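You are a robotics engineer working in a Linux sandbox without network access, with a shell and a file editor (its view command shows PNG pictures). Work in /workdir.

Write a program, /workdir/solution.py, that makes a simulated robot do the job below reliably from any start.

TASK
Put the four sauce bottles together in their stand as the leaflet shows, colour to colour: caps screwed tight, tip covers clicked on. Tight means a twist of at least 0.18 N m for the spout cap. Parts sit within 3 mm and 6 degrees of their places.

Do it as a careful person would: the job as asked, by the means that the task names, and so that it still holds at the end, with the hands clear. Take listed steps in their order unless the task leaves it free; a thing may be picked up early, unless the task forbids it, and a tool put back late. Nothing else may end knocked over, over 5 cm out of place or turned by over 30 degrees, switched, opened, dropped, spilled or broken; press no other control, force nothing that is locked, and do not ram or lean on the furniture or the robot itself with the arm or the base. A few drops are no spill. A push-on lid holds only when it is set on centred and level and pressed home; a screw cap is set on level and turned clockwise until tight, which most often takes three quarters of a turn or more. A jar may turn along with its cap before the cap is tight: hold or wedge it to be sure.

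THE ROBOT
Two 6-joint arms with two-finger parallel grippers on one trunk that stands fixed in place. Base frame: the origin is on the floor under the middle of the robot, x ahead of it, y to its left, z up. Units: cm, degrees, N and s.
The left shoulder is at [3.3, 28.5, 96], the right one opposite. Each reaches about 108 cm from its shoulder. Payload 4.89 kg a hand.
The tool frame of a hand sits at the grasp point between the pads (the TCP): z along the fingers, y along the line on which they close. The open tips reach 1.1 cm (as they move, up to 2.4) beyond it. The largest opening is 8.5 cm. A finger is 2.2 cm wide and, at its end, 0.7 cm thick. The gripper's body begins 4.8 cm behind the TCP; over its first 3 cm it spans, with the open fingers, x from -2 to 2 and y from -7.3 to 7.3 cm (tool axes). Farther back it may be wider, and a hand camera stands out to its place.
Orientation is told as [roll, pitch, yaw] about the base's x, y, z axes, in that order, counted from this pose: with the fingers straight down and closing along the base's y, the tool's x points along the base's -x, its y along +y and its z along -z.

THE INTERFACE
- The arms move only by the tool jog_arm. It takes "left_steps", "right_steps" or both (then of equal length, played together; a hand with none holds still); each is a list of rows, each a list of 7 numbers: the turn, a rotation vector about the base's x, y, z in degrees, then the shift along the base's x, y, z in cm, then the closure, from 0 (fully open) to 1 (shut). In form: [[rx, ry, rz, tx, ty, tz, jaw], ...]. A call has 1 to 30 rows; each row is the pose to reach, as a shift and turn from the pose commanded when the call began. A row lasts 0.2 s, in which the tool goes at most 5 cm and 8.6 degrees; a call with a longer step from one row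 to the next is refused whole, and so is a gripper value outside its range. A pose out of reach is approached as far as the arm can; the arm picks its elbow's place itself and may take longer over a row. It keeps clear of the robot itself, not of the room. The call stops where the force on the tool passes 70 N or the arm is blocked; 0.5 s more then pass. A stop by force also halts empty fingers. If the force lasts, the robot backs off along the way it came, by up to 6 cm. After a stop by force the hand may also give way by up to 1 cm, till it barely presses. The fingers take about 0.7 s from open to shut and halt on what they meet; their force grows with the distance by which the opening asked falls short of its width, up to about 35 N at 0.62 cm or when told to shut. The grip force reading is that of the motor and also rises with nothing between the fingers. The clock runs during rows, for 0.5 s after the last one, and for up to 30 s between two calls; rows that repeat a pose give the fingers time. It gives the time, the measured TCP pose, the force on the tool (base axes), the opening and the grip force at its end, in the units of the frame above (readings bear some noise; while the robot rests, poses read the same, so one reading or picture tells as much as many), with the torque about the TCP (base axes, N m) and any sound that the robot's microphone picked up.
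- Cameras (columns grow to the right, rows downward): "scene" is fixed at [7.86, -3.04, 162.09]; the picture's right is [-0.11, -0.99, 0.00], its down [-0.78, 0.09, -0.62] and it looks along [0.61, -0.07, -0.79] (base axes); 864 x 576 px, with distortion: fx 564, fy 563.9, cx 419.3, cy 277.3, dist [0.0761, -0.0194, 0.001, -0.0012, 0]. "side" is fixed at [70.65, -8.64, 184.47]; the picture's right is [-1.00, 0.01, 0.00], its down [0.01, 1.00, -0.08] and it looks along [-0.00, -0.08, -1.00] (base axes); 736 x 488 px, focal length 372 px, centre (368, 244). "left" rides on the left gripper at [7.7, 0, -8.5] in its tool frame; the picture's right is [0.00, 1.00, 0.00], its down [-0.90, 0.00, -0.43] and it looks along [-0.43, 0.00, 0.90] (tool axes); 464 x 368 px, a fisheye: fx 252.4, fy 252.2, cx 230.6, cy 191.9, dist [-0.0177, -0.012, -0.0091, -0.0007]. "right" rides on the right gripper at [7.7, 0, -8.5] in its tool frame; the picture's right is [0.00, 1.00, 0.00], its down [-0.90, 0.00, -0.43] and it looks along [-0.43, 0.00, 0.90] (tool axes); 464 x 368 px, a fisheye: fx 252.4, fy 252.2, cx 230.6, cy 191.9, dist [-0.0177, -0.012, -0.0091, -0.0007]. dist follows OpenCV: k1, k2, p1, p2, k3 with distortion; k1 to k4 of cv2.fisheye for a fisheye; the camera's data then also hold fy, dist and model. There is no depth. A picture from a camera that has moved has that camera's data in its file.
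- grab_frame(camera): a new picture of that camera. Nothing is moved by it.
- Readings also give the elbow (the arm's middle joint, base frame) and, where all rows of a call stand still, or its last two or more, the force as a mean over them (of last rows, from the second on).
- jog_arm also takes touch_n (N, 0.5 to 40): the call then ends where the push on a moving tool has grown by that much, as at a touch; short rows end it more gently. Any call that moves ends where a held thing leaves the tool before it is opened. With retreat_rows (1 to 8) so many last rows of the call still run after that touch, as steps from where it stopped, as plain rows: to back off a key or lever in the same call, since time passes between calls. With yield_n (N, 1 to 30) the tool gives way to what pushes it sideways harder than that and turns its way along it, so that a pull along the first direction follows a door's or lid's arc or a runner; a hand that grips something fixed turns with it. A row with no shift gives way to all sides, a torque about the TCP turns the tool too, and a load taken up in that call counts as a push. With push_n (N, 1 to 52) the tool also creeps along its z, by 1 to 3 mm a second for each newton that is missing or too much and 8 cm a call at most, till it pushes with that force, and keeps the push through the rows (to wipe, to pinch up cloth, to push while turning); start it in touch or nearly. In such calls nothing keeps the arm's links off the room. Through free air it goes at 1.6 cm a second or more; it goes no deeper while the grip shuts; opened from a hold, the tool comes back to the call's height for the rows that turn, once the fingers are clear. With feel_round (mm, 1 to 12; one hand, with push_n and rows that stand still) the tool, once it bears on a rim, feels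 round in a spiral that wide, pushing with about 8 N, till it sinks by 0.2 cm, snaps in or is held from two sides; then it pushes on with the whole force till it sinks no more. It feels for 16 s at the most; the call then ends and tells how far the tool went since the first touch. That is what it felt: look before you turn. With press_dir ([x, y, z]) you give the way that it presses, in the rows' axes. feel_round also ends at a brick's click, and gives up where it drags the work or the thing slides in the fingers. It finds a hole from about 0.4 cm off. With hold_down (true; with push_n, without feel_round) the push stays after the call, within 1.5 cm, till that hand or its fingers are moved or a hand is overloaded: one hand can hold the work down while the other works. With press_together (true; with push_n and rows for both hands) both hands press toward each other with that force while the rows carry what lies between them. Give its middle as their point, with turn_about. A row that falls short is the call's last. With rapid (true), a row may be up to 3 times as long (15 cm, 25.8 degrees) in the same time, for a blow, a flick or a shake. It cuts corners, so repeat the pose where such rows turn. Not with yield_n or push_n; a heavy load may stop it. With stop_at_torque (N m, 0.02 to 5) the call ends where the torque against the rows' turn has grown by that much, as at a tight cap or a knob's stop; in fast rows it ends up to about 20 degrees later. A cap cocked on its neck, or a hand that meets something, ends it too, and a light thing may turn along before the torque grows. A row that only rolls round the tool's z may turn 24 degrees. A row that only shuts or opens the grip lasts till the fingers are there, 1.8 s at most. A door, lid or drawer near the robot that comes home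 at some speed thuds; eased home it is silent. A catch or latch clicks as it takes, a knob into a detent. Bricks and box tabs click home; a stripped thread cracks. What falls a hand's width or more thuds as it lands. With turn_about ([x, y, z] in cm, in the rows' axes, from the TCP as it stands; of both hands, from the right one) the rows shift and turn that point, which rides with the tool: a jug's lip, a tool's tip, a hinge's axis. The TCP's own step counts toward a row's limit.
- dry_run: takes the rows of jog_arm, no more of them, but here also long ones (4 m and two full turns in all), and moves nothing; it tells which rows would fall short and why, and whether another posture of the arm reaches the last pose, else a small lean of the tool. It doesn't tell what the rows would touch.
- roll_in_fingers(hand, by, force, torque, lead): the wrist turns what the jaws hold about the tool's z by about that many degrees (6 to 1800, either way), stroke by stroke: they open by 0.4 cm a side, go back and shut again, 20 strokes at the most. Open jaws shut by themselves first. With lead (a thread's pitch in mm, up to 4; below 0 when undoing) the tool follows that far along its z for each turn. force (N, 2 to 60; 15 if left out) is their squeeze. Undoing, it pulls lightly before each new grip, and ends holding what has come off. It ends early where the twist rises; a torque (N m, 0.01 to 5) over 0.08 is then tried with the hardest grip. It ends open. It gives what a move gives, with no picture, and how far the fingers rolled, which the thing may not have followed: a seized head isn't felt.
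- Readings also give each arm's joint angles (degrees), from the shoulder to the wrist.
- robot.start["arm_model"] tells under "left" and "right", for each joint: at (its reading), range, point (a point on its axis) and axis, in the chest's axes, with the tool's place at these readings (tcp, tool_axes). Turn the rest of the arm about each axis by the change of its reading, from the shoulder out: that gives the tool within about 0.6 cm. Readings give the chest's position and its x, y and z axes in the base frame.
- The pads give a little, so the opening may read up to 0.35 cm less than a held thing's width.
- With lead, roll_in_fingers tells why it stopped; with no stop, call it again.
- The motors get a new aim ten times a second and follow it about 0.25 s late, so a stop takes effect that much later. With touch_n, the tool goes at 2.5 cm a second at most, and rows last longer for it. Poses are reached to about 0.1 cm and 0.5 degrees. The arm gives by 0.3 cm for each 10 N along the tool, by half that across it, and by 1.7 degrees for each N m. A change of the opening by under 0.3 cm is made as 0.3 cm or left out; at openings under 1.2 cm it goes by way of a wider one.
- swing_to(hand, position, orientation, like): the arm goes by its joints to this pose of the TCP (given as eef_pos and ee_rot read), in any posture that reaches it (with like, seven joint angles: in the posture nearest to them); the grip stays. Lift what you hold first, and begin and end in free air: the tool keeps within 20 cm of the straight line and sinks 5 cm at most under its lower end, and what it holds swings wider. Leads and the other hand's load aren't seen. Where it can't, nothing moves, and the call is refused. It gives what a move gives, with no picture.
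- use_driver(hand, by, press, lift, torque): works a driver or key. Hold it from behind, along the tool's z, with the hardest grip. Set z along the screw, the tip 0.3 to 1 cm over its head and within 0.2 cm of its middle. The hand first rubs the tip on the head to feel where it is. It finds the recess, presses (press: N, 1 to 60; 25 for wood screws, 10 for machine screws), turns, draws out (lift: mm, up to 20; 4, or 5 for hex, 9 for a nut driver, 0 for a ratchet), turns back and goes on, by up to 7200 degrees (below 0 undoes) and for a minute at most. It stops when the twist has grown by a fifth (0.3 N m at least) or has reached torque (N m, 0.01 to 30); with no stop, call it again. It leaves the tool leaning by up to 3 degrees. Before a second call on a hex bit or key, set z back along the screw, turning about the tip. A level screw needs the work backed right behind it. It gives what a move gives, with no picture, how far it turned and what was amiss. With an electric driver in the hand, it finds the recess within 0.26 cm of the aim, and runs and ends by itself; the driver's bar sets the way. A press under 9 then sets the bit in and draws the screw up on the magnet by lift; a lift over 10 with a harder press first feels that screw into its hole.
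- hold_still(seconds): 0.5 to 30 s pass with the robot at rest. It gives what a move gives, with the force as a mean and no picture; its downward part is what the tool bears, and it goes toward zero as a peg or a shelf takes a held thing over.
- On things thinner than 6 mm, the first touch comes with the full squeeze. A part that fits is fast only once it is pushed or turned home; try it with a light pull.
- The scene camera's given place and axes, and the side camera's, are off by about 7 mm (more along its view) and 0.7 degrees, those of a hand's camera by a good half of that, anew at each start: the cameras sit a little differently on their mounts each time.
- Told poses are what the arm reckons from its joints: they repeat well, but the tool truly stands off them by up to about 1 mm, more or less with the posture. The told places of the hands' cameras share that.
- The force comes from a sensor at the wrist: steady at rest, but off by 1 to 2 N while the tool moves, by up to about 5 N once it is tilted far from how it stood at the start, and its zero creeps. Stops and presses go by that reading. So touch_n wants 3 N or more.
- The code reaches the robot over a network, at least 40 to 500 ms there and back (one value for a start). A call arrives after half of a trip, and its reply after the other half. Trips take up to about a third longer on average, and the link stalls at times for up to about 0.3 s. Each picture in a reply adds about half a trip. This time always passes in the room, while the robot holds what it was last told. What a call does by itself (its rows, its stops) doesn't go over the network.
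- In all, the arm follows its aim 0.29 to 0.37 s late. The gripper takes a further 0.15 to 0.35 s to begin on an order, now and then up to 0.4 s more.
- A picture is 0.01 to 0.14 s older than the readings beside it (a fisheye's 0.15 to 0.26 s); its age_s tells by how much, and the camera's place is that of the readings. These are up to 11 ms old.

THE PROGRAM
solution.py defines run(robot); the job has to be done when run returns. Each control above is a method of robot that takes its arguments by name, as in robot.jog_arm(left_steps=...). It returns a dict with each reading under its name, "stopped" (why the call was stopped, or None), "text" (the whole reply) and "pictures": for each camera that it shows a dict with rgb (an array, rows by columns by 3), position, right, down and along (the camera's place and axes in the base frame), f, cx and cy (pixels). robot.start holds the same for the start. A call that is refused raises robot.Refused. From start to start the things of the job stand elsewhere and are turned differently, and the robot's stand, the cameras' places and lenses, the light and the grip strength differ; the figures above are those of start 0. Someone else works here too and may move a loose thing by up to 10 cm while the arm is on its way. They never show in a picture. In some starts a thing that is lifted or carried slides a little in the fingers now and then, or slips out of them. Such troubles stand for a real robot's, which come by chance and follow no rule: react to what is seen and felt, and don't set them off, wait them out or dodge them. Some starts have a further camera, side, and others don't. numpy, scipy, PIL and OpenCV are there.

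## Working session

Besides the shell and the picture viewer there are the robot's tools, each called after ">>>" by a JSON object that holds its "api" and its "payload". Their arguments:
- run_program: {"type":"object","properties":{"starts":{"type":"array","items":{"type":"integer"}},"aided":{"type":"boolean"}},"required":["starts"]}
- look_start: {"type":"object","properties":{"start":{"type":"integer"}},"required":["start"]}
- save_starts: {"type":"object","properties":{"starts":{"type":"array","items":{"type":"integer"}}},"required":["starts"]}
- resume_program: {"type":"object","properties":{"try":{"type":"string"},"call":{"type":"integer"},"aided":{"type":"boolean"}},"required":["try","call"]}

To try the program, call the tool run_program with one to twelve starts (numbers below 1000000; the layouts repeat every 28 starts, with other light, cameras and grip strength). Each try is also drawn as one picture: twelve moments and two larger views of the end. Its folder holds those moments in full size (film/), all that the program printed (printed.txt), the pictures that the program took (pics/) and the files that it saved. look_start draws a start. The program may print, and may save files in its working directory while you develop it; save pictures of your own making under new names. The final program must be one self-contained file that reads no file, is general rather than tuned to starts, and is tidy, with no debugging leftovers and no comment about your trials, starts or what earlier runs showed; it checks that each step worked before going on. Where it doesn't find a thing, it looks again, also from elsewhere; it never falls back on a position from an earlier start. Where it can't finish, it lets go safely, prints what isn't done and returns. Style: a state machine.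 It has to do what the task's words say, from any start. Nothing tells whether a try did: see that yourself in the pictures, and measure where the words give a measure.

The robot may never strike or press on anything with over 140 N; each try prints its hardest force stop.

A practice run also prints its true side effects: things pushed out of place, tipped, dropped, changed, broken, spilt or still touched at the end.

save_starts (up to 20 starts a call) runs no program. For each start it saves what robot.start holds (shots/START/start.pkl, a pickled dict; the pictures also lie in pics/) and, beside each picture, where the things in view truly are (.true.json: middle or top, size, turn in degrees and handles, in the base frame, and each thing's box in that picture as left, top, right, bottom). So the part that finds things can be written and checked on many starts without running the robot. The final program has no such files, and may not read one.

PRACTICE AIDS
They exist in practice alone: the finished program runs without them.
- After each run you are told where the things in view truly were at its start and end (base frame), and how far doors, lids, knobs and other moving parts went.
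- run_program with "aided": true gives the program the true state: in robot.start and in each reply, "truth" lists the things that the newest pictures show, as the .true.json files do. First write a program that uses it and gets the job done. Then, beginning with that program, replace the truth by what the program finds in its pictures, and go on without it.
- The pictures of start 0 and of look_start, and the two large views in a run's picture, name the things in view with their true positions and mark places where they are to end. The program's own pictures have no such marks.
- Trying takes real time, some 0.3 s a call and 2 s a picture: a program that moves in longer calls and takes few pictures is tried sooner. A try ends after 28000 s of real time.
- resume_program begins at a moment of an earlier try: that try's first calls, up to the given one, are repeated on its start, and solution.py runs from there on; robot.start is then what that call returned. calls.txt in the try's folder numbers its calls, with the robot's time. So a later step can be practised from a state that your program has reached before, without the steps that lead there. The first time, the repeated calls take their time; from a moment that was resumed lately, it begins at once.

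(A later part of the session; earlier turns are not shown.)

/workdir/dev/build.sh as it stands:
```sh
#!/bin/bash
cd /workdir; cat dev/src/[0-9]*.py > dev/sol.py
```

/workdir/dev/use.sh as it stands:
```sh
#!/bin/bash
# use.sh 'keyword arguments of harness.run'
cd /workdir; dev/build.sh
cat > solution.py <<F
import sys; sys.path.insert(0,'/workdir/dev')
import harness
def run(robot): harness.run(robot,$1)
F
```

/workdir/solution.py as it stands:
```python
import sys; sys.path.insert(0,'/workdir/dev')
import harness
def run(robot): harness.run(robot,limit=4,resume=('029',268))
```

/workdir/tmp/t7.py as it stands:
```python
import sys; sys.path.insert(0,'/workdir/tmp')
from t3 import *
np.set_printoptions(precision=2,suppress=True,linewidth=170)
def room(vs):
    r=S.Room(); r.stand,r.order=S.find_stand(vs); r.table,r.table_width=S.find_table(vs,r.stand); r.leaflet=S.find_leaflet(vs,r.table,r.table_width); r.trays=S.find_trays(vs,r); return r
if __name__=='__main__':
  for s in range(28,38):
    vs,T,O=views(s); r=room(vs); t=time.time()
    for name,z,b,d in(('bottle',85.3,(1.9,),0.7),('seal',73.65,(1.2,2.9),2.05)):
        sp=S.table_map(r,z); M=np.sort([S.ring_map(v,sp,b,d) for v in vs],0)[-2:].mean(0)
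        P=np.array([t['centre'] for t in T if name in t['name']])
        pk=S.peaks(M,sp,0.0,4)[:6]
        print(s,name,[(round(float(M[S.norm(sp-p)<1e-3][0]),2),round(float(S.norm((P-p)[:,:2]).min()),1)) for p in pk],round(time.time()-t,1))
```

View /workdir/tmp/a.png

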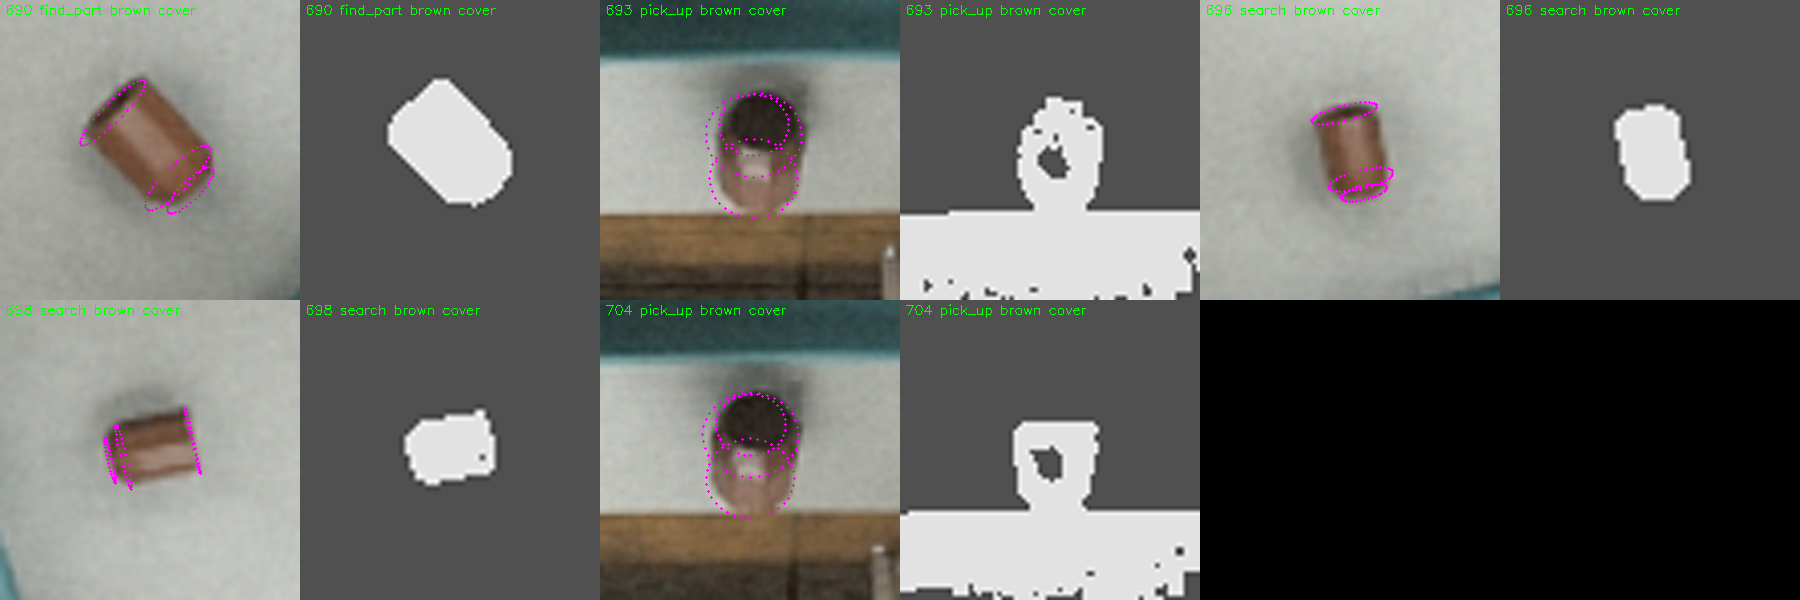

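View /workdir/tmp/b.png

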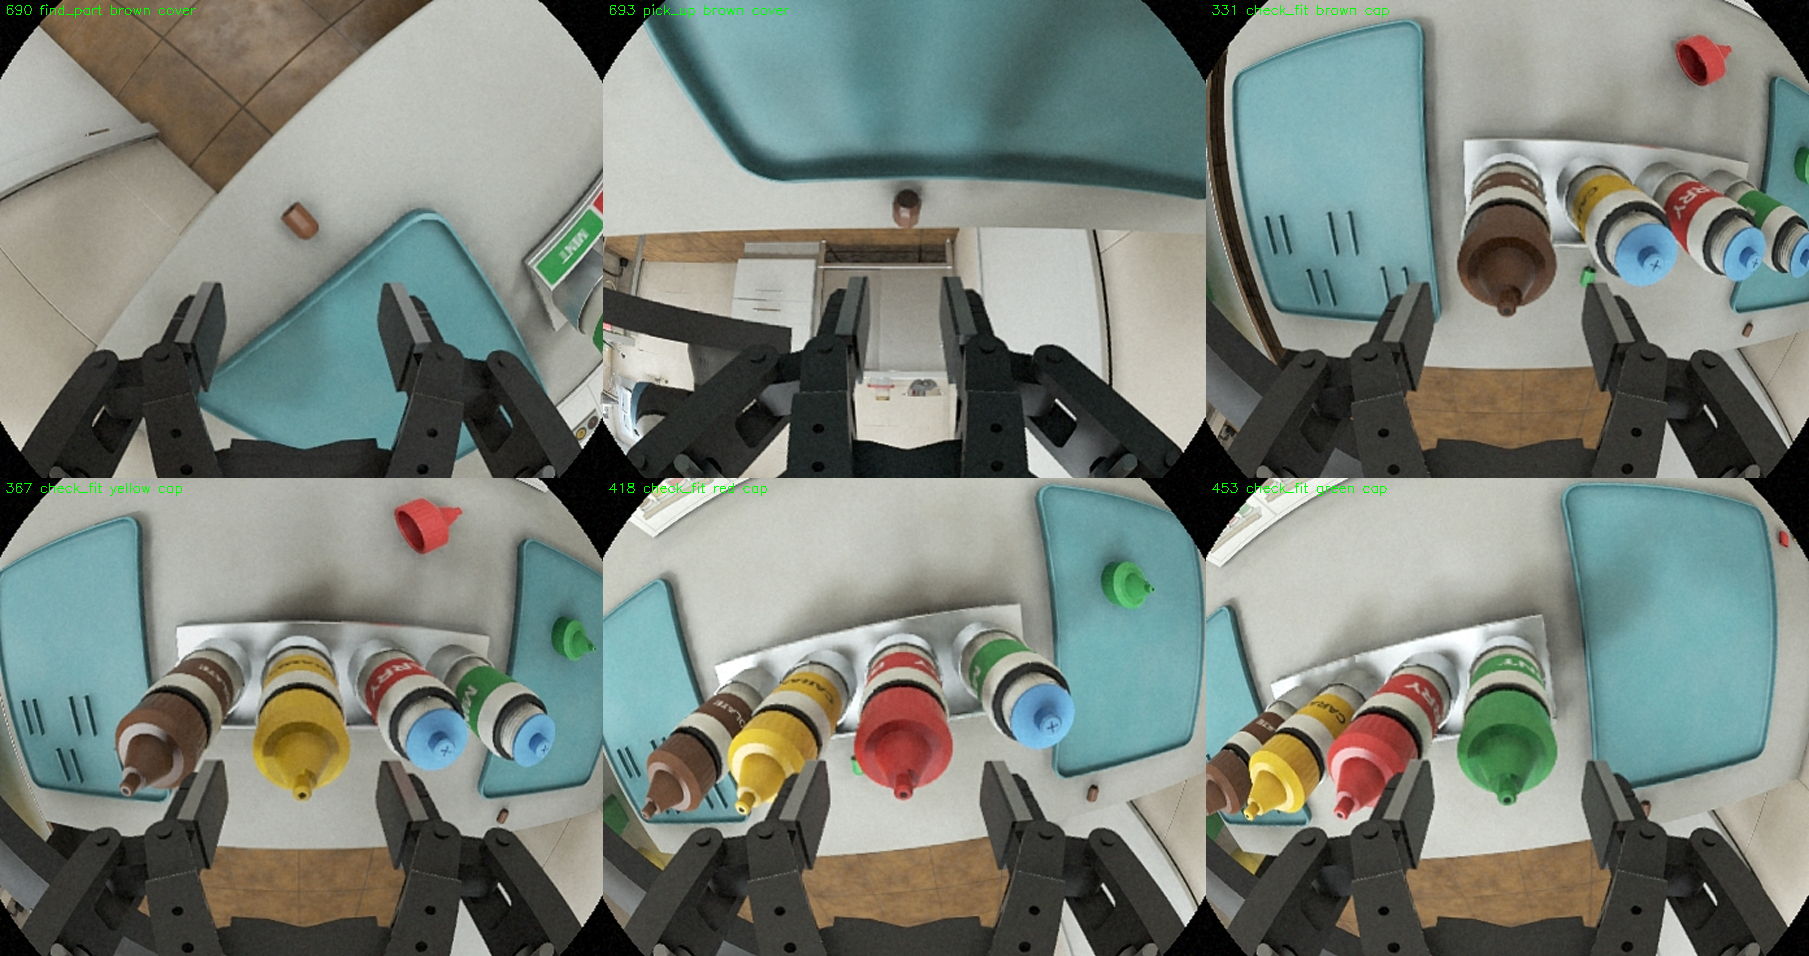

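```bash
cd /workdir; for r in 029 030; do ls -l --time-style=full-iso runs/${r}*/log/job*.pkl | awk '{print $7,$9}' | sed 's/\.[0-9]* .*job/ /' | tr '\n' ';'; echo; done; ls -l --time-style=full-iso runs/030*/ runs/025*/printed.txt | cut -c25-; nproc; free -m
```

```text
23:45:46 0020.pkl;23:46:22 0037.pkl;23:46:53 0058.pkl;23:47:29 0079.pkl;23:48:00 0101.pkl;23:48:36 0123.pkl;23:49:12 0143.pkl;23:49:50 0164.pkl;23:50:30 0184.pkl;23:50:57 0200.pkl;23:51:26 0218.pkl;23:51:55 0234.pkl;23:52:48 0268.pkl;
00:27:11 0268.pkl;00:31:08 0331.pkl;00:33:43 0367.pkl;00:37:03 0418.pkl;00:39:57 0453.pkl;00:46:13 0502.pkl;00:54:39 0572.pkl;01:05:32 0631.pkl;01:14:44 0685.pkl;
    0 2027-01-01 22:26:06.715662994 +0000 runs/025_start28/printed.txt
    0 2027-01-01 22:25:48.254241740 +0000 runs/025_start29/printed.txt
    0 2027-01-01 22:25:48.483064353 +0000 runs/025_start30/printed.txt
    0 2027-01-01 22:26:06.868688034 +0000 runs/025_start31/printed.txt
    0 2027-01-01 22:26:23.402552910 +0000 runs/025_start32/printed.txt
    0 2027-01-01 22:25:48.342705523 +0000 runs/025_start33/printed.txt
    0 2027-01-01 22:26:05.979125268 +0000 runs/025_start34/printed.txt
    0 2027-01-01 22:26:04.078003828 +0000 runs/025_start35/printed.txt
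    0 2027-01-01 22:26:21.425922606 +0000 runs/025_start36/printed.txt
    0 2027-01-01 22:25:46.661726461 +0000 runs/025_start37/printed.txt



  356222 1970-01-01 00:00:00.000000000 +0000 calls.txt
    4096 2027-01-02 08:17:26.129762146 +0000 film
 1396442 1970-01-01 00:00:00.000000000 +0000 film.png
  135168 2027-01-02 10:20:33.862073748 +0000 log
  376832 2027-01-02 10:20:34.386073770 +0000 pics
  107112 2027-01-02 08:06:42.497734999 +0000 printed.txt
     123 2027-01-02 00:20:13.232717521 +0000 solution.py
   86236 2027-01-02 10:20:34.398073771 +0000 trace.txt
2
               total        used        free      shared  buff/cache   available
Mem:            3984         373        3507          13         331        3610
Swap:              0           0           0
```

```bash
cd /workdir; cat tmp/t10.py; dev/use.sh "limit=2,until='bottle',verbose=False,most=60"
```

```text
import sys; sys.path.insert(0,'/workdir/tmp')
from t7 import *
rng=np.random.default_rng(0)
for k in range(200):
    h=S.HANDS[k%2]; p=rng.uniform([30,-50,75],[100,40,110]); R=S.aim(rng.uniform(-180,180),rng.uniform(0,70),rng.uniform(-180,180))
    a=S.posture(h,p,R)
    if a: assert max(S.pose_of(h,a.joints).gap(S.Pose(p,R)))<1e-4
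class L: 
    def __init__(s): s.reply={}; [s.set(h,S.PARKED[h],8.53) for h in S.HANDS]
    def set(s,h,pose,w): s.reply.update({h+'_eef_pos':pose.position,h+'_ee_rot':S.Rotation.from_matrix(pose.rotation@S.FINGERS_DOWN).as_euler('xyz',degrees=True),h+'_opening':w})
def full(s):
    import os
    f=f'/workdir/tmp/room{s}.pkl'
    if os.path.exists(f): return pickle.load(open(f,'rb'))
    vs,T,O=views(s); r=room(vs)
    r.loose=S.find_bottles(vs,r)+S.find_seals(vs,r)
    for kind,cols,n in(('valve',['blue'],4),('cap',S.SAUCES,1),('cover',S.SAUCES,1)):
        for c in cols: r.loose+=S.find_parts(vs,r,kind,c,n)
    r.ribs=[S.Frame(S.at_height(p.middle,72),r.table.yaw) for p in r.loose if p.kind=='seal']
    pickle.dump(r,open(f,'wb')); return r
if __name__=='__main__':
  for s in map(int,sys.argv[1:]):
    r=full(s); l=L(); arms=[S.Arm(l,h,r) for h in S.HANDS]; arms[0].other,arms[1].other=arms[1],arms[0]
    for kind in S.SEATS:
        out=[]
        for sauce in r.order:
            p=[p for p in r.loose if p.kind==kind and p.colour==S.colour_of(kind,sauce)][0]; txt=f"{S.norm((p.middle-S.ARM_BASE['right'])*S.FLAT):.0f}/{p.tilt:.0f}:"
            for n in range(4):
                t=time.time(); g=S.plan_grasp(arms,p,sauce)
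                if not g: txt+='NONE'; break
                txt+=f"{g.arm.hand[0]}{g.purpose}{S.HOLDS[kind].index(g.hold)}({g.pose.lean:.0f},c{g.cost:.0f},{time.time()-t:.1f}s)"
                if g.purpose=='fit': break
                d=S.plan_drop(g.arm,g.held,g.hold,S.drop_rotation(g.pose.rotation,g.held,g.purpose),p,sauce,g.purpose=='move')
                r.loose.remove(p); p=d.part; r.loose.append(p)
            r.loose.remove(p); r.fitted[kind,sauce]=r.seat(kind,sauce); out.append(txt)
        print(s,kind,' | '.join(out))
```

>>> {"api": "run_program", "payload": {"starts": [38,39,40,41,42,43,44,45,46], "aided": true}}

```text
start 38: the program ran to its end; ended at 41 s after 20 calls; force stops 0; side effects: none; picture: runs/031_start38/film.png
truly, at the start (base frame, cm): bottle stand middle [73.0, -14.1, 74.4], turned -45.0 degrees; chocolate bottle middle [54.0, 10.7, 79.1], turned -45.0 degrees; neck seal middle [45.1, 8.9, 73.6], turned -45.0 degrees; drip valve middle [72.3, -39.4, 73.0], turned 29.0 degrees; caramel bottle middle [40.0, -4.7, 78.5], turned -28.0 degrees; neck seal middle [51.5, 2.5, 73.6], turned -45.0 degrees; drip valve middle [94.4, -32.6, 73.6], turned -47.0 degrees; berry bottle middle [57.1, -15.1, 78.5], turned 46.0 degrees; neck seal middle [43.7, 1.1, 73.6], turned -45.0 degrees; drip valve middle [88.3, -33.5, 73.6], turned -47.0 degrees; mint bottle middle [76.1, 0.9, 78.5], turned 67.0 degrees; neck seal middle [50.8, -5.2, 73.6], turned -45.0 degrees; drip valve middle [95.0, -56.4, 73.0], turned -139.0 degrees; spout cap middle [103.6, -24.1, 75.3], turned -47.0 degrees; tip cover middle [77.7, -43.6, 72.7], turned -13.0 degrees; spout cap middle [84.2, -8.0, 74.2], turned -74.0 degrees
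truly, at the end (base frame, cm): bottle stand middle [73.0, -14.1, 74.4], turned -45.0 degrees; chocolate bottle middle [54.0, 10.7, 79.1], turned -45.0 degrees; neck seal middle [45.1, 8.9, 73.6], turned -45.0 degrees; drip valve middle [72.3, -39.4, 73.0], turned 29.0 degrees; caramel bottle middle [40.0, -4.7, 78.5], turned -28.0 degrees; neck seal middle [51.5, 2.5, 73.6], turned -45.0 degrees; drip valve middle [94.4, -32.6, 73.6], turned -47.0 degrees; berry bottle middle [57.1, -15.1, 78.5], turned 46.0 degrees; neck seal middle [43.7, 1.1, 73.6], turned -45.0 degrees; drip valve middle [88.3, -33.5, 73.6], turned -47.0 degrees; mint bottle middle [76.1, 0.9, 78.5], turned 67.0 degrees; neck seal middle [50.8, -5.2, 73.6], turned -45.0 degrees; drip valve middle [95.0, -56.4, 73.0], turned -139.0 degrees; spout cap middle [103.6, -24.1, 75.3], turned -47.0 degrees; tip cover middle [77.7, -43.6, 72.7], turned -13.0 degrees; spout cap middle [84.2, -8.0, 74.2], turned -74.0 degrees
stopped by harness
calls 20 t 40.7 cpu 17 setbacks 0

start 39: the program ran to its end; ended at 38 s after 20 calls; force stops 0; side effects: none; picture: runs/031_start39/film.png
truly, at the start (base frame, cm): bottle stand middle [68.7, -3.7, 74.4], turned -41.0 degrees; chocolate bottle middle [50.4, 21.3, 79.1], turned -45.0 degrees; neck seal middle [41.6, 19.5, 73.6], turned -45.0 degrees; drip valve middle [70.8, -20.0, 73.0], turned -89.0 degrees; caramel bottle middle [68.8, 16.5, 78.5], turned -58.0 degrees; neck seal middle [47.9, 13.1, 73.6], turned -45.0 degrees; drip valve middle [90.0, -24.0, 73.6], turned -45.0 degrees; berry bottle middle [56.9, 16.2, 79.1], turned -45.0 degrees; neck seal middle [40.2, 11.7, 73.6], turned -45.0 degrees; drip valve middle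 [98.4, -41.0, 73.0], turned -1.0 degrees; mint bottle middle [58.0, 24.3, 79.1], turned -45.0 degrees; neck seal middle [47.2, 5.4, 73.6], turned -45.0 degrees; drip valve middle [102.4, -34.8, 73.0], turned -42.0 degrees; spout cap middle [98.9, -15.2, 75.3], turned -45.0 degrees; tip cover middle [93.3, -48.7, 72.7], turned -61.0 degrees; spout cap middle [80.8, -38.2, 74.1], turned -73.0 degrees
truly, at the end (base frame, cm): bottle stand middle [68.7, -3.7, 74.4], turned -41.0 degrees; chocolate bottle middle [50.4, 21.3, 79.1], turned -45.0 degrees; neck seal middle [41.6, 19.5, 73.6], turned -45.0 degrees; drip valve middle [70.8, -20.0, 73.0], turned -89.0 degrees; caramel bottle middle [68.8, 16.5, 78.5], turned -58.0 degrees; neck seal middle [47.9, 13.1, 73.6], turned -45.0 degrees; drip valve middle [90.0, -24.0, 73.6], turned -45.0 degrees; berry bottle middle [56.9, 16.2, 79.1], turned -45.0 degrees; neck seal middle [40.2, 11.7, 73.6], turned -45.0 degrees; drip valve middle [98.4, -41.0, 73.0], turned -1.0 degrees; mint bottle middle [58.0, 24.3, 79.1], turned -45.0 degrees; neck seal middle [47.2, 5.4, 73.6], turned -45.0 degrees; drip valve middle [102.4, -34.8, 73.0], turned -42.0 degrees; spout cap middle [98.9, -15.2, 75.3], turned -45.0 degrees; tip cover middle [93.3, -48.7, 72.7], turned -61.0 degrees; spout cap middle [80.8, -38.2, 74.1], turned -73.0 degrees
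stopped by harness
calls 20 t 37.8 cpu 16 setbacks 0

start 40: the program ran to its end; ended at 39 s after 20 calls; force stops 0; side effects: none; picture: runs/031_start40/film.png
truly, at the start (base frame, cm): bottle stand middle [72.8, -7.1, 74.4], turned -45.0 degrees; chocolate bottle middle [54.0, 17.7, 79.1], turned -45.0 degrees; neck seal middle [45.1, 16.0, 73.6], turned -45.0 degrees; drip valve middle [65.3, -14.5, 73.0], turned -40.0 degrees; caramel bottle middle [66.0, 37.2, 78.5], turned 159.0 degrees; neck seal middle [51.5, 9.6, 73.6], turned -45.0 degrees; drip valve middle [93.6, -27.5, 73.6], turned -45.0 degrees; berry bottle middle [58.4, -11.4, 78.5], turned -46.0 degrees; neck seal middle [43.7, 8.2, 73.6], turned -45.0 degrees; drip valve middle [73.4, -34.1, 73.0], turned -103.0 degrees; mint bottle middle [63.0, 12.8, 79.1], turned -116.0 degrees; neck seal middle [50.8, 1.8, 73.6], turned -45.0 degrees; drip valve middle [85.5, -4.2, 73.0], turned -8.0 degrees; spout cap middle [102.4, -18.7, 75.3], turned -45.0 degrees; tip cover middle [87.3, -38.0, 73.3], turned -82.0 degrees; spout cap middle [109.5, -33.9, 73.7], turned 135.0 degrees
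truly, at the end (base frame, cm): bottle stand middle [72.8, -7.1, 74.4], turned -45.0 degrees; chocolate bottle middle [54.0, 17.7, 79.1], turned -45.0 degrees; neck seal middle [45.1, 16.0, 73.6], turned -45.0 degrees; drip valve middle [65.3, -14.5, 73.0], turned -40.0 degrees; caramel bottle middle [66.0, 37.2, 78.5], turned 159.0 degrees; neck seal middle [51.5, 9.6, 73.6], turned -45.0 degrees; drip valve middle [93.6, -27.5, 73.6], turned -45.0 degrees; berry bottle middle [58.4, -11.4, 78.5], turned -46.0 degrees; neck seal middle [43.7, 8.2, 73.6], turned -45.0 degrees; drip valve middle [73.4, -34.1, 73.0], turned -103.0 degrees; mint bottle middle [63.0, 12.8, 79.1], turned -116.0 degrees; neck seal middle [50.8, 1.8, 73.6], turned -45.0 degrees; drip valve middle [85.5, -4.2, 73.0], turned -8.0 degrees; spout cap middle [102.4, -18.7, 75.3], turned -45.0 degrees; tip cover middle [87.3, -38.0, 73.3], turned -82.0 degrees; spout cap middle [109.5, -33.9, 73.7], turned 135.0 degrees
stopped by harness
calls 20 t 39.0 cpu 17 setbacks 0

start 41: the program ran to its end; ended at 40 s after 18 calls; force stops 0; side effects: none; picture: runs/031_start41/film.png
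truly, at the start (base frame, cm): bottle stand middle [69.3, -2.5, 74.4], turned -44.0 degrees; chocolate bottle middle [50.4, 21.3, 79.1], turned -45.0 degrees; neck seal middle [41.6, 19.5, 73.6], turned -45.0 degrees; drip valve middle [78.3, -35.0, 73.0], turned -165.0 degrees; caramel bottle middle [74.1, 8.5, 78.5], turned -157.0 degrees; neck seal middle [47.9, 13.1, 73.6], turned -45.0 degrees; drip valve middle [89.7, -23.3, 73.6], turned -44.0 degrees; berry bottle middle [58.3, -10.4, 78.5], turned -38.0 degrees; neck seal middle [40.2, 11.7, 73.6], turned -45.0 degrees; drip valve middle [65.6, -23.8, 73.0], turned -162.0 degrees; mint bottle middle [52.0, 31.4, 79.1], turned -11.0 degrees; neck seal middle [47.2, 5.4, 73.6], turned -45.0 degrees; drip valve middle [89.8, -47.0, 73.0], turned -63.0 degrees; spout cap middle [70.4, -32.9, 73.7], turned -107.0 degrees; tip cover middle [88.8, -38.0, 73.3], turned -169.0 degrees; spout cap middle [97.0, -42.5, 74.2], turned -89.0 degrees
truly, at the end (base frame, cm): bottle stand middle [69.3, -2.5, 74.4], turned -44.0 degrees; chocolate bottle middle [50.4, 21.3, 79.1], turned -45.0 degrees; neck seal middle [41.6, 19.5, 73.6], turned -45.0 degrees; drip valve middle [78.3, -35.0, 73.0], turned -165.0 degrees; caramel bottle middle [74.1, 8.5, 78.5], turned -157.0 degrees; neck seal middle [47.9, 13.1, 73.6], turned -45.0 degrees; drip valve middle [89.7, -23.3, 73.6], turned -44.0 degrees; berry bottle middle [58.3, -10.4, 78.5], turned -38.0 degrees; neck seal middle [40.2, 11.7, 73.6], turned -45.0 degrees; drip valve middle [65.6, -23.8, 73.0], turned -162.0 degrees; mint bottle middle [52.0, 31.4, 79.1], turned -11.0 degrees; neck seal middle [47.2, 5.4, 73.6], turned -45.0 degrees; drip valve middle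 [89.8, -47.0, 73.0], turned -63.0 degrees; spout cap middle [70.4, -32.9, 73.7], turned -107.0 degrees; tip cover middle [88.8, -38.0, 73.3], turned -169.0 degrees; spout cap middle [97.0, -42.5, 74.2], turned -89.0 degrees
stopped by harness
calls 18 t 39.1 cpu 16 setbacks 0

start 42: the program ran to its end; ended at 40 s after 20 calls; force stops 0; side effects: none; picture: runs/031_start42/film.png
truly, at the start (base frame, cm): bottle stand middle [71.8, -7.0, 74.4], turned -51.0 degrees; chocolate bottle middle [54.0, 17.7, 79.1], turned -45.0 degrees; neck seal middle [45.1, 16.0, 73.6], turned -45.0 degrees; drip valve middle [86.0, 6.1, 73.0], turned 138.0 degrees; caramel bottle middle [56.0, 26.3, 79.1], turned -45.0 degrees; neck seal middle [51.5, 9.6, 73.6], turned -45.0 degrees; drip valve middle [93.5, -27.5, 73.6], turned -45.0 degrees; berry bottle middle [55.0, -9.3, 78.5], turned -63.0 degrees; neck seal middle [43.7, 8.2, 73.6], turned -45.0 degrees; drip valve middle [72.7, -25.4, 73.0], turned 85.0 degrees; mint bottle middle [66.8, 34.1, 78.5], turned -127.0 degrees; neck seal middle [50.8, 1.8, 73.6], turned -45.0 degrees; drip valve middle [83.3, -39.4, 73.3], turned -79.0 degrees; spout cap middle [102.4, -18.7, 75.3], turned -45.0 degrees; tip cover middle [103.9, -36.9, 72.7], turned 118.0 degrees; spout cap middle [103.1, -26.5, 75.3], turned -45.0 degrees
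truly, at the end (base frame, cm): bottle stand middle [71.8, -7.0, 74.4], turned -51.0 degrees; chocolate bottle middle [54.0, 17.7, 79.1], turned -45.0 degrees; neck seal middle [45.1, 16.0, 73.6], turned -45.0 degrees; drip valve middle [86.0, 6.1, 73.0], turned 138.0 degrees; caramel bottle middle [56.0, 26.3, 79.1], turned -45.0 degrees; neck seal middle [51.5, 9.6, 73.6], turned -45.0 degrees; drip valve middle [93.5, -27.5, 73.6], turned -45.0 degrees; berry bottle middle [55.0, -9.3, 78.5], turned -63.0 degrees; neck seal middle [43.7, 8.2, 73.6], turned -45.0 degrees; drip valve middle [72.7, -25.4, 73.0], turned 85.0 degrees; mint bottle middle [66.8, 34.1, 78.5], turned -127.0 degrees; neck seal middle [50.8, 1.8, 73.6], turned -45.0 degrees; drip valve middle [83.3, -39.4, 73.3], turned -79.0 degrees; spout cap middle [102.4, -18.7, 75.3], turned -45.0 degrees; tip cover middle [103.9, -36.9, 72.7], turned 118.0 degrees; spout cap middle [103.1, -26.5, 75.3], turned -45.0 degrees
stopped by harness
calls 20 t 39.9 cpu 17 setbacks 0

start 43: the program ran to its end; ended at 42 s after 20 calls; force stops 0; side effects: none; picture: runs/031_start43/film.png
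truly, at the start (base frame, cm): bottle stand middle [72.4, 8.1, 74.4], turned -43.0 degrees; chocolate bottle middle [54.0, 31.9, 79.1], turned -45.0 degrees; neck seal middle [45.1, 30.1, 73.6], turned -45.0 degrees; drip valve middle [81.0, -24.1, 73.0], turned 42.0 degrees; caramel bottle middle [55.7, 42.6, 79.1], turned -166.0 degrees; neck seal middle [51.5, 23.7, 73.6], turned -45.0 degrees; drip valve middle [94.2, -11.5, 73.6], turned -43.0 degrees; berry bottle middle [59.2, 1.2, 78.5], turned -73.0 degrees; neck seal middle [43.7, 22.3, 73.6], turned -45.0 degrees; drip valve middle [69.6, -14.4, 73.0], turned -56.0 degrees; mint bottle middle [64.2, 32.8, 79.1], turned -142.0 degrees; neck seal middle [50.8, 16.0, 73.6], turned -45.0 degrees; drip valve middle [65.5, -8.3, 73.0], turned -86.0 degrees; spout cap middle [84.9, 18.4, 73.7], turned 124.0 degrees; tip cover middle [83.3, -29.3, 72.7], turned -13.0 degrees; spout cap middle [94.7, -34.5, 74.2], turned 174.0 degrees
truly, at the end (base frame, cm): bottle stand middle [72.4, 8.1, 74.4], turned -43.0 degrees; chocolate bottle middle [54.0, 31.9, 79.1], turned -45.0 degrees; neck seal middle [45.1, 30.1, 73.6], turned -45.0 degrees; drip valve middle [81.0, -24.1, 73.0], turned 42.0 degrees; caramel bottle middle [55.7, 42.6, 79.1], turned -166.0 degrees; neck seal middle [51.5, 23.7, 73.6], turned -45.0 degrees; drip valve middle [94.2, -11.5, 73.6], turned -43.0 degrees; berry bottle middle [59.2, 1.2, 78.5], turned -73.0 degrees; neck seal middle [43.7, 22.3, 73.6], turned -45.0 degrees; drip valve middle [69.6, -14.4, 73.0], turned -56.0 degrees; mint bottle middle [64.2, 32.8, 79.1], turned -142.0 degrees; neck seal middle [50.8, 16.0, 73.6], turned -45.0 degrees; drip valve middle [65.5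, -8.3, 73.0], turned -86.0 degrees; spout cap middle [84.9, 18.4, 73.7], turned 124.0 degrees; tip cover middle [83.3, -29.3, 72.7], turned -13.0 degrees; spout cap middle [94.7, -34.5, 74.2], turned 174.0 degrees
stopped by harness
calls 20 t 41.6 cpu 17 setbacks 0

start 44: the program ran to its end; ended at 40 s after 20 calls; force stops 0; side effects: none; picture: runs/031_start44/film.png
truly, at the start (base frame, cm): bottle stand middle [66.0, -7.0, 74.4], turned -45.0 degrees; chocolate bottle middle [46.9, 17.7, 79.1], turned -45.0 degrees; neck seal middle [38.0, 16.0, 73.6], turned -45.0 degrees; drip valve middle [75.4, 0.9, 73.0], turned -55.0 degrees; caramel bottle middle [66.7, 7.9, 78.5], turned -42.0 degrees; neck seal middle [44.4, 9.6, 73.6], turned -45.0 degrees; drip valve middle [86.5, -26.0, 73.6], turned -44.0 degrees; berry bottle middle [57.6, -22.4, 78.5], turned -48.0 degrees; neck seal middle [36.6, 8.2, 73.6], turned -45.0 degrees; drip valve middle [65.7, -32.6, 73.0], turned -126.0 degrees; mint bottle middle [49.0, -9.5, 78.5], turned 130.0 degrees; neck seal middle [43.7, 1.8, 73.6], turned -45.0 degrees; drip valve middle [106.0, -29.3, 73.0], turned -169.0 degrees; spout cap middle [95.1, -17.0, 75.3], turned -44.0 degrees; tip cover middle [74.8, -42.1, 72.7], turned -179.0 degrees; spout cap middle [92.0, -47.4, 74.2], turned -106.0 degrees
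truly, at the end (base frame, cm): bottle stand middle [66.0, -7.0, 74.4], turned -45.0 degrees; chocolate bottle middle [46.9, 17.7, 79.1], turned -45.0 degrees; neck seal middle [38.0, 16.0, 73.6], turned -45.0 degrees; drip valve middle [75.4, 0.9, 73.0], turned -55.0 degrees; caramel bottle middle [66.7, 7.9, 78.5], turned -42.0 degrees; neck seal middle [44.4, 9.6, 73.6], turned -45.0 degrees; drip valve middle [86.5, -26.0, 73.6], turned -44.0 degrees; berry bottle middle [57.6, -22.4, 78.5], turned -48.0 degrees; neck seal middle [36.6, 8.2, 73.6], turned -45.0 degrees; drip valve middle [65.7, -32.6, 73.0], turned -126.0 degrees; mint bottle middle [49.0, -9.5, 78.5], turned 130.0 degrees; neck seal middle [43.7, 1.8, 73.6], turned -45.0 degrees; drip valve middle [106.0, -29.3, 73.0], turned -169.0 degrees; spout cap middle [95.1, -17.0, 75.3], turned -44.0 degrees; tip cover middle [74.8, -42.1, 72.7], turned -179.0 degrees; spout cap middle [92.0, -47.4, 74.2], turned -106.0 degrees
stopped by harness
calls 20 t 39.5 cpu 17 setbacks 0

start 45: the program ran to its end; ended at 40 s after 20 calls; force stops 0; side effects: none; picture: runs/031_start45/film.png
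truly, at the start (base frame, cm): bottle stand middle [65.4, -5.9, 74.4], turned -45.0 degrees; chocolate bottle middle [46.9, 17.7, 79.1], turned -45.0 degrees; neck seal middle [38.0, 16.0, 73.6], turned -45.0 degrees; drip valve middle [65.5, -21.1, 73.0], turned -163.0 degrees; caramel bottle middle [57.8, 36.4, 78.5], turned 93.0 degrees; neck seal middle [44.4, 9.6, 73.6], turned -45.0 degrees; drip valve middle [86.5, -27.5, 73.6], turned -45.0 degrees; berry bottle middle [42.6, -10.0, 78.5], turned -136.0 degrees; neck seal middle [36.6, 8.2, 73.6], turned -45.0 degrees; drip valve middle [51.5, -19.4, 73.0], turned -90.0 degrees; mint bottle middle [80.7, -3.4, 78.5], turned -2.0 degrees; neck seal middle [43.7, 1.8, 73.6], turned -45.0 degrees; drip valve middle [64.7, -31.6, 73.0], turned 85.0 degrees; spout cap middle [105.0, -33.7, 73.7], turned -161.0 degrees; tip cover middle [69.0, -34.4, 72.7], turned 77.0 degrees; spout cap middle [76.7, -41.1, 74.2], turned -19.0 degrees
truly, at the end (base frame, cm): bottle stand middle [65.4, -5.9, 74.4], turned -45.0 degrees; chocolate bottle middle [46.9, 17.7, 79.1], turned -45.0 degrees; neck seal middle [38.0, 16.0, 73.6], turned -45.0 degrees; drip valve middle [65.5, -21.1, 73.0], turned -163.0 degrees; caramel bottle middle [57.8, 36.4, 78.5], turned 93.0 degrees; neck seal middle [44.4, 9.6, 73.6], turned -45.0 degrees; drip valve middle [86.5, -27.5, 73.6], turned -45.0 degrees; berry bottle middle [42.6, -10.0, 78.5], turned -136.0 degrees; neck seal middle [36.6, 8.2, 73.6], turned -45.0 degrees; drip valve middle [51.5, -19.4, 73.0], turned -90.0 degrees; mint bottle middle [80.7, -3.4, 78.5], turned -2.0 degrees; neck seal middle [43.7, 1.8, 73.6], turned -45.0 degrees; drip valve middle [64.7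, -31.6, 73.0], turned 85.0 degrees; spout cap middle [105.0, -33.7, 73.7], turned -161.0 degrees; tip cover middle [69.0, -34.4, 72.7], turned 77.0 degrees; spout cap middle [76.7, -41.1, 74.2], turned -19.0 degrees
stopped by harness
calls 20 t 39.8 cpu 17 setbacks 0

start 46: the program ran to its end; ended at 38 s after 19 calls; force stops 0; side effects: none; picture: runs/031_start46/film.png
truly, at the start (base frame, cm): bottle stand middle [74.2, -4.9, 74.4], turned -46.0 degrees; chocolate bottle middle [54.0, 17.7, 79.1], turned -45.0 degrees; neck seal middle [45.1, 16.0, 73.6], turned -45.0 degrees; drip valve middle [109.6, -38.7, 73.0], turned -31.0 degrees; caramel bottle middle [57.4, 27.0, 79.1], turned 51.0 degrees; neck seal middle [51.5, 9.6, 73.6], turned -45.0 degrees; drip valve middle [93.7, -25.5, 73.6], turned -47.0 degrees; berry bottle middle [75.7, 9.6, 78.5], turned -149.0 degrees; neck seal middle [43.7, 8.2, 73.6], turned -45.0 degrees; drip valve middle [87.6, -26.4, 73.6], turned -47.0 degrees; mint bottle middle [63.8, 19.5, 79.1], turned -123.0 degrees; neck seal middle [50.8, 1.8, 73.6], turned -45.0 degrees; drip valve middle [65.5, -18.0, 73.0], turned 166.0 degrees; spout cap middle [102.8, -17.0, 75.3], turned -47.0 degrees; tip cover middle [98.7, -42.0, 72.7], turned -111.0 degrees; spout cap middle [78.9, -38.4, 74.2], turned 68.0 degrees
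truly, at the end (base frame, cm): bottle stand middle [74.2, -4.9, 74.4], turned -46.0 degrees; chocolate bottle middle [54.0, 17.7, 79.1], turned -45.0 degrees; neck seal middle [45.1, 16.0, 73.6], turned -45.0 degrees; drip valve middle [109.6, -38.7, 73.0], turned -31.0 degrees; caramel bottle middle [57.4, 27.0, 79.1], turned 51.0 degrees; neck seal middle [51.5, 9.6, 73.6], turned -45.0 degrees; drip valve middle [93.7, -25.5, 73.6], turned -47.0 degrees; berry bottle middle [75.7, 9.6, 78.5], turned -149.0 degrees; neck seal middle [43.7, 8.2, 73.6], turned -45.0 degrees; drip valve middle [87.6, -26.4, 73.6], turned -47.0 degrees; mint bottle middle [63.8, 19.5, 79.1], turned -123.0 degrees; neck seal middle [50.8, 1.8, 73.6], turned -45.0 degrees; drip valve middle [65.5, -18.0, 73.0], turned 166.0 degrees; spout cap middle [102.8, -17.0, 75.3], turned -47.0 degrees; tip cover middle [98.7, -42.0, 72.7], turned -111.0 degrees; spout cap middle [78.9, -38.4, 74.2], turned 68.0 degrees
stopped by harness
calls 19 t 37.8 cpu 16 setbacks 0
```

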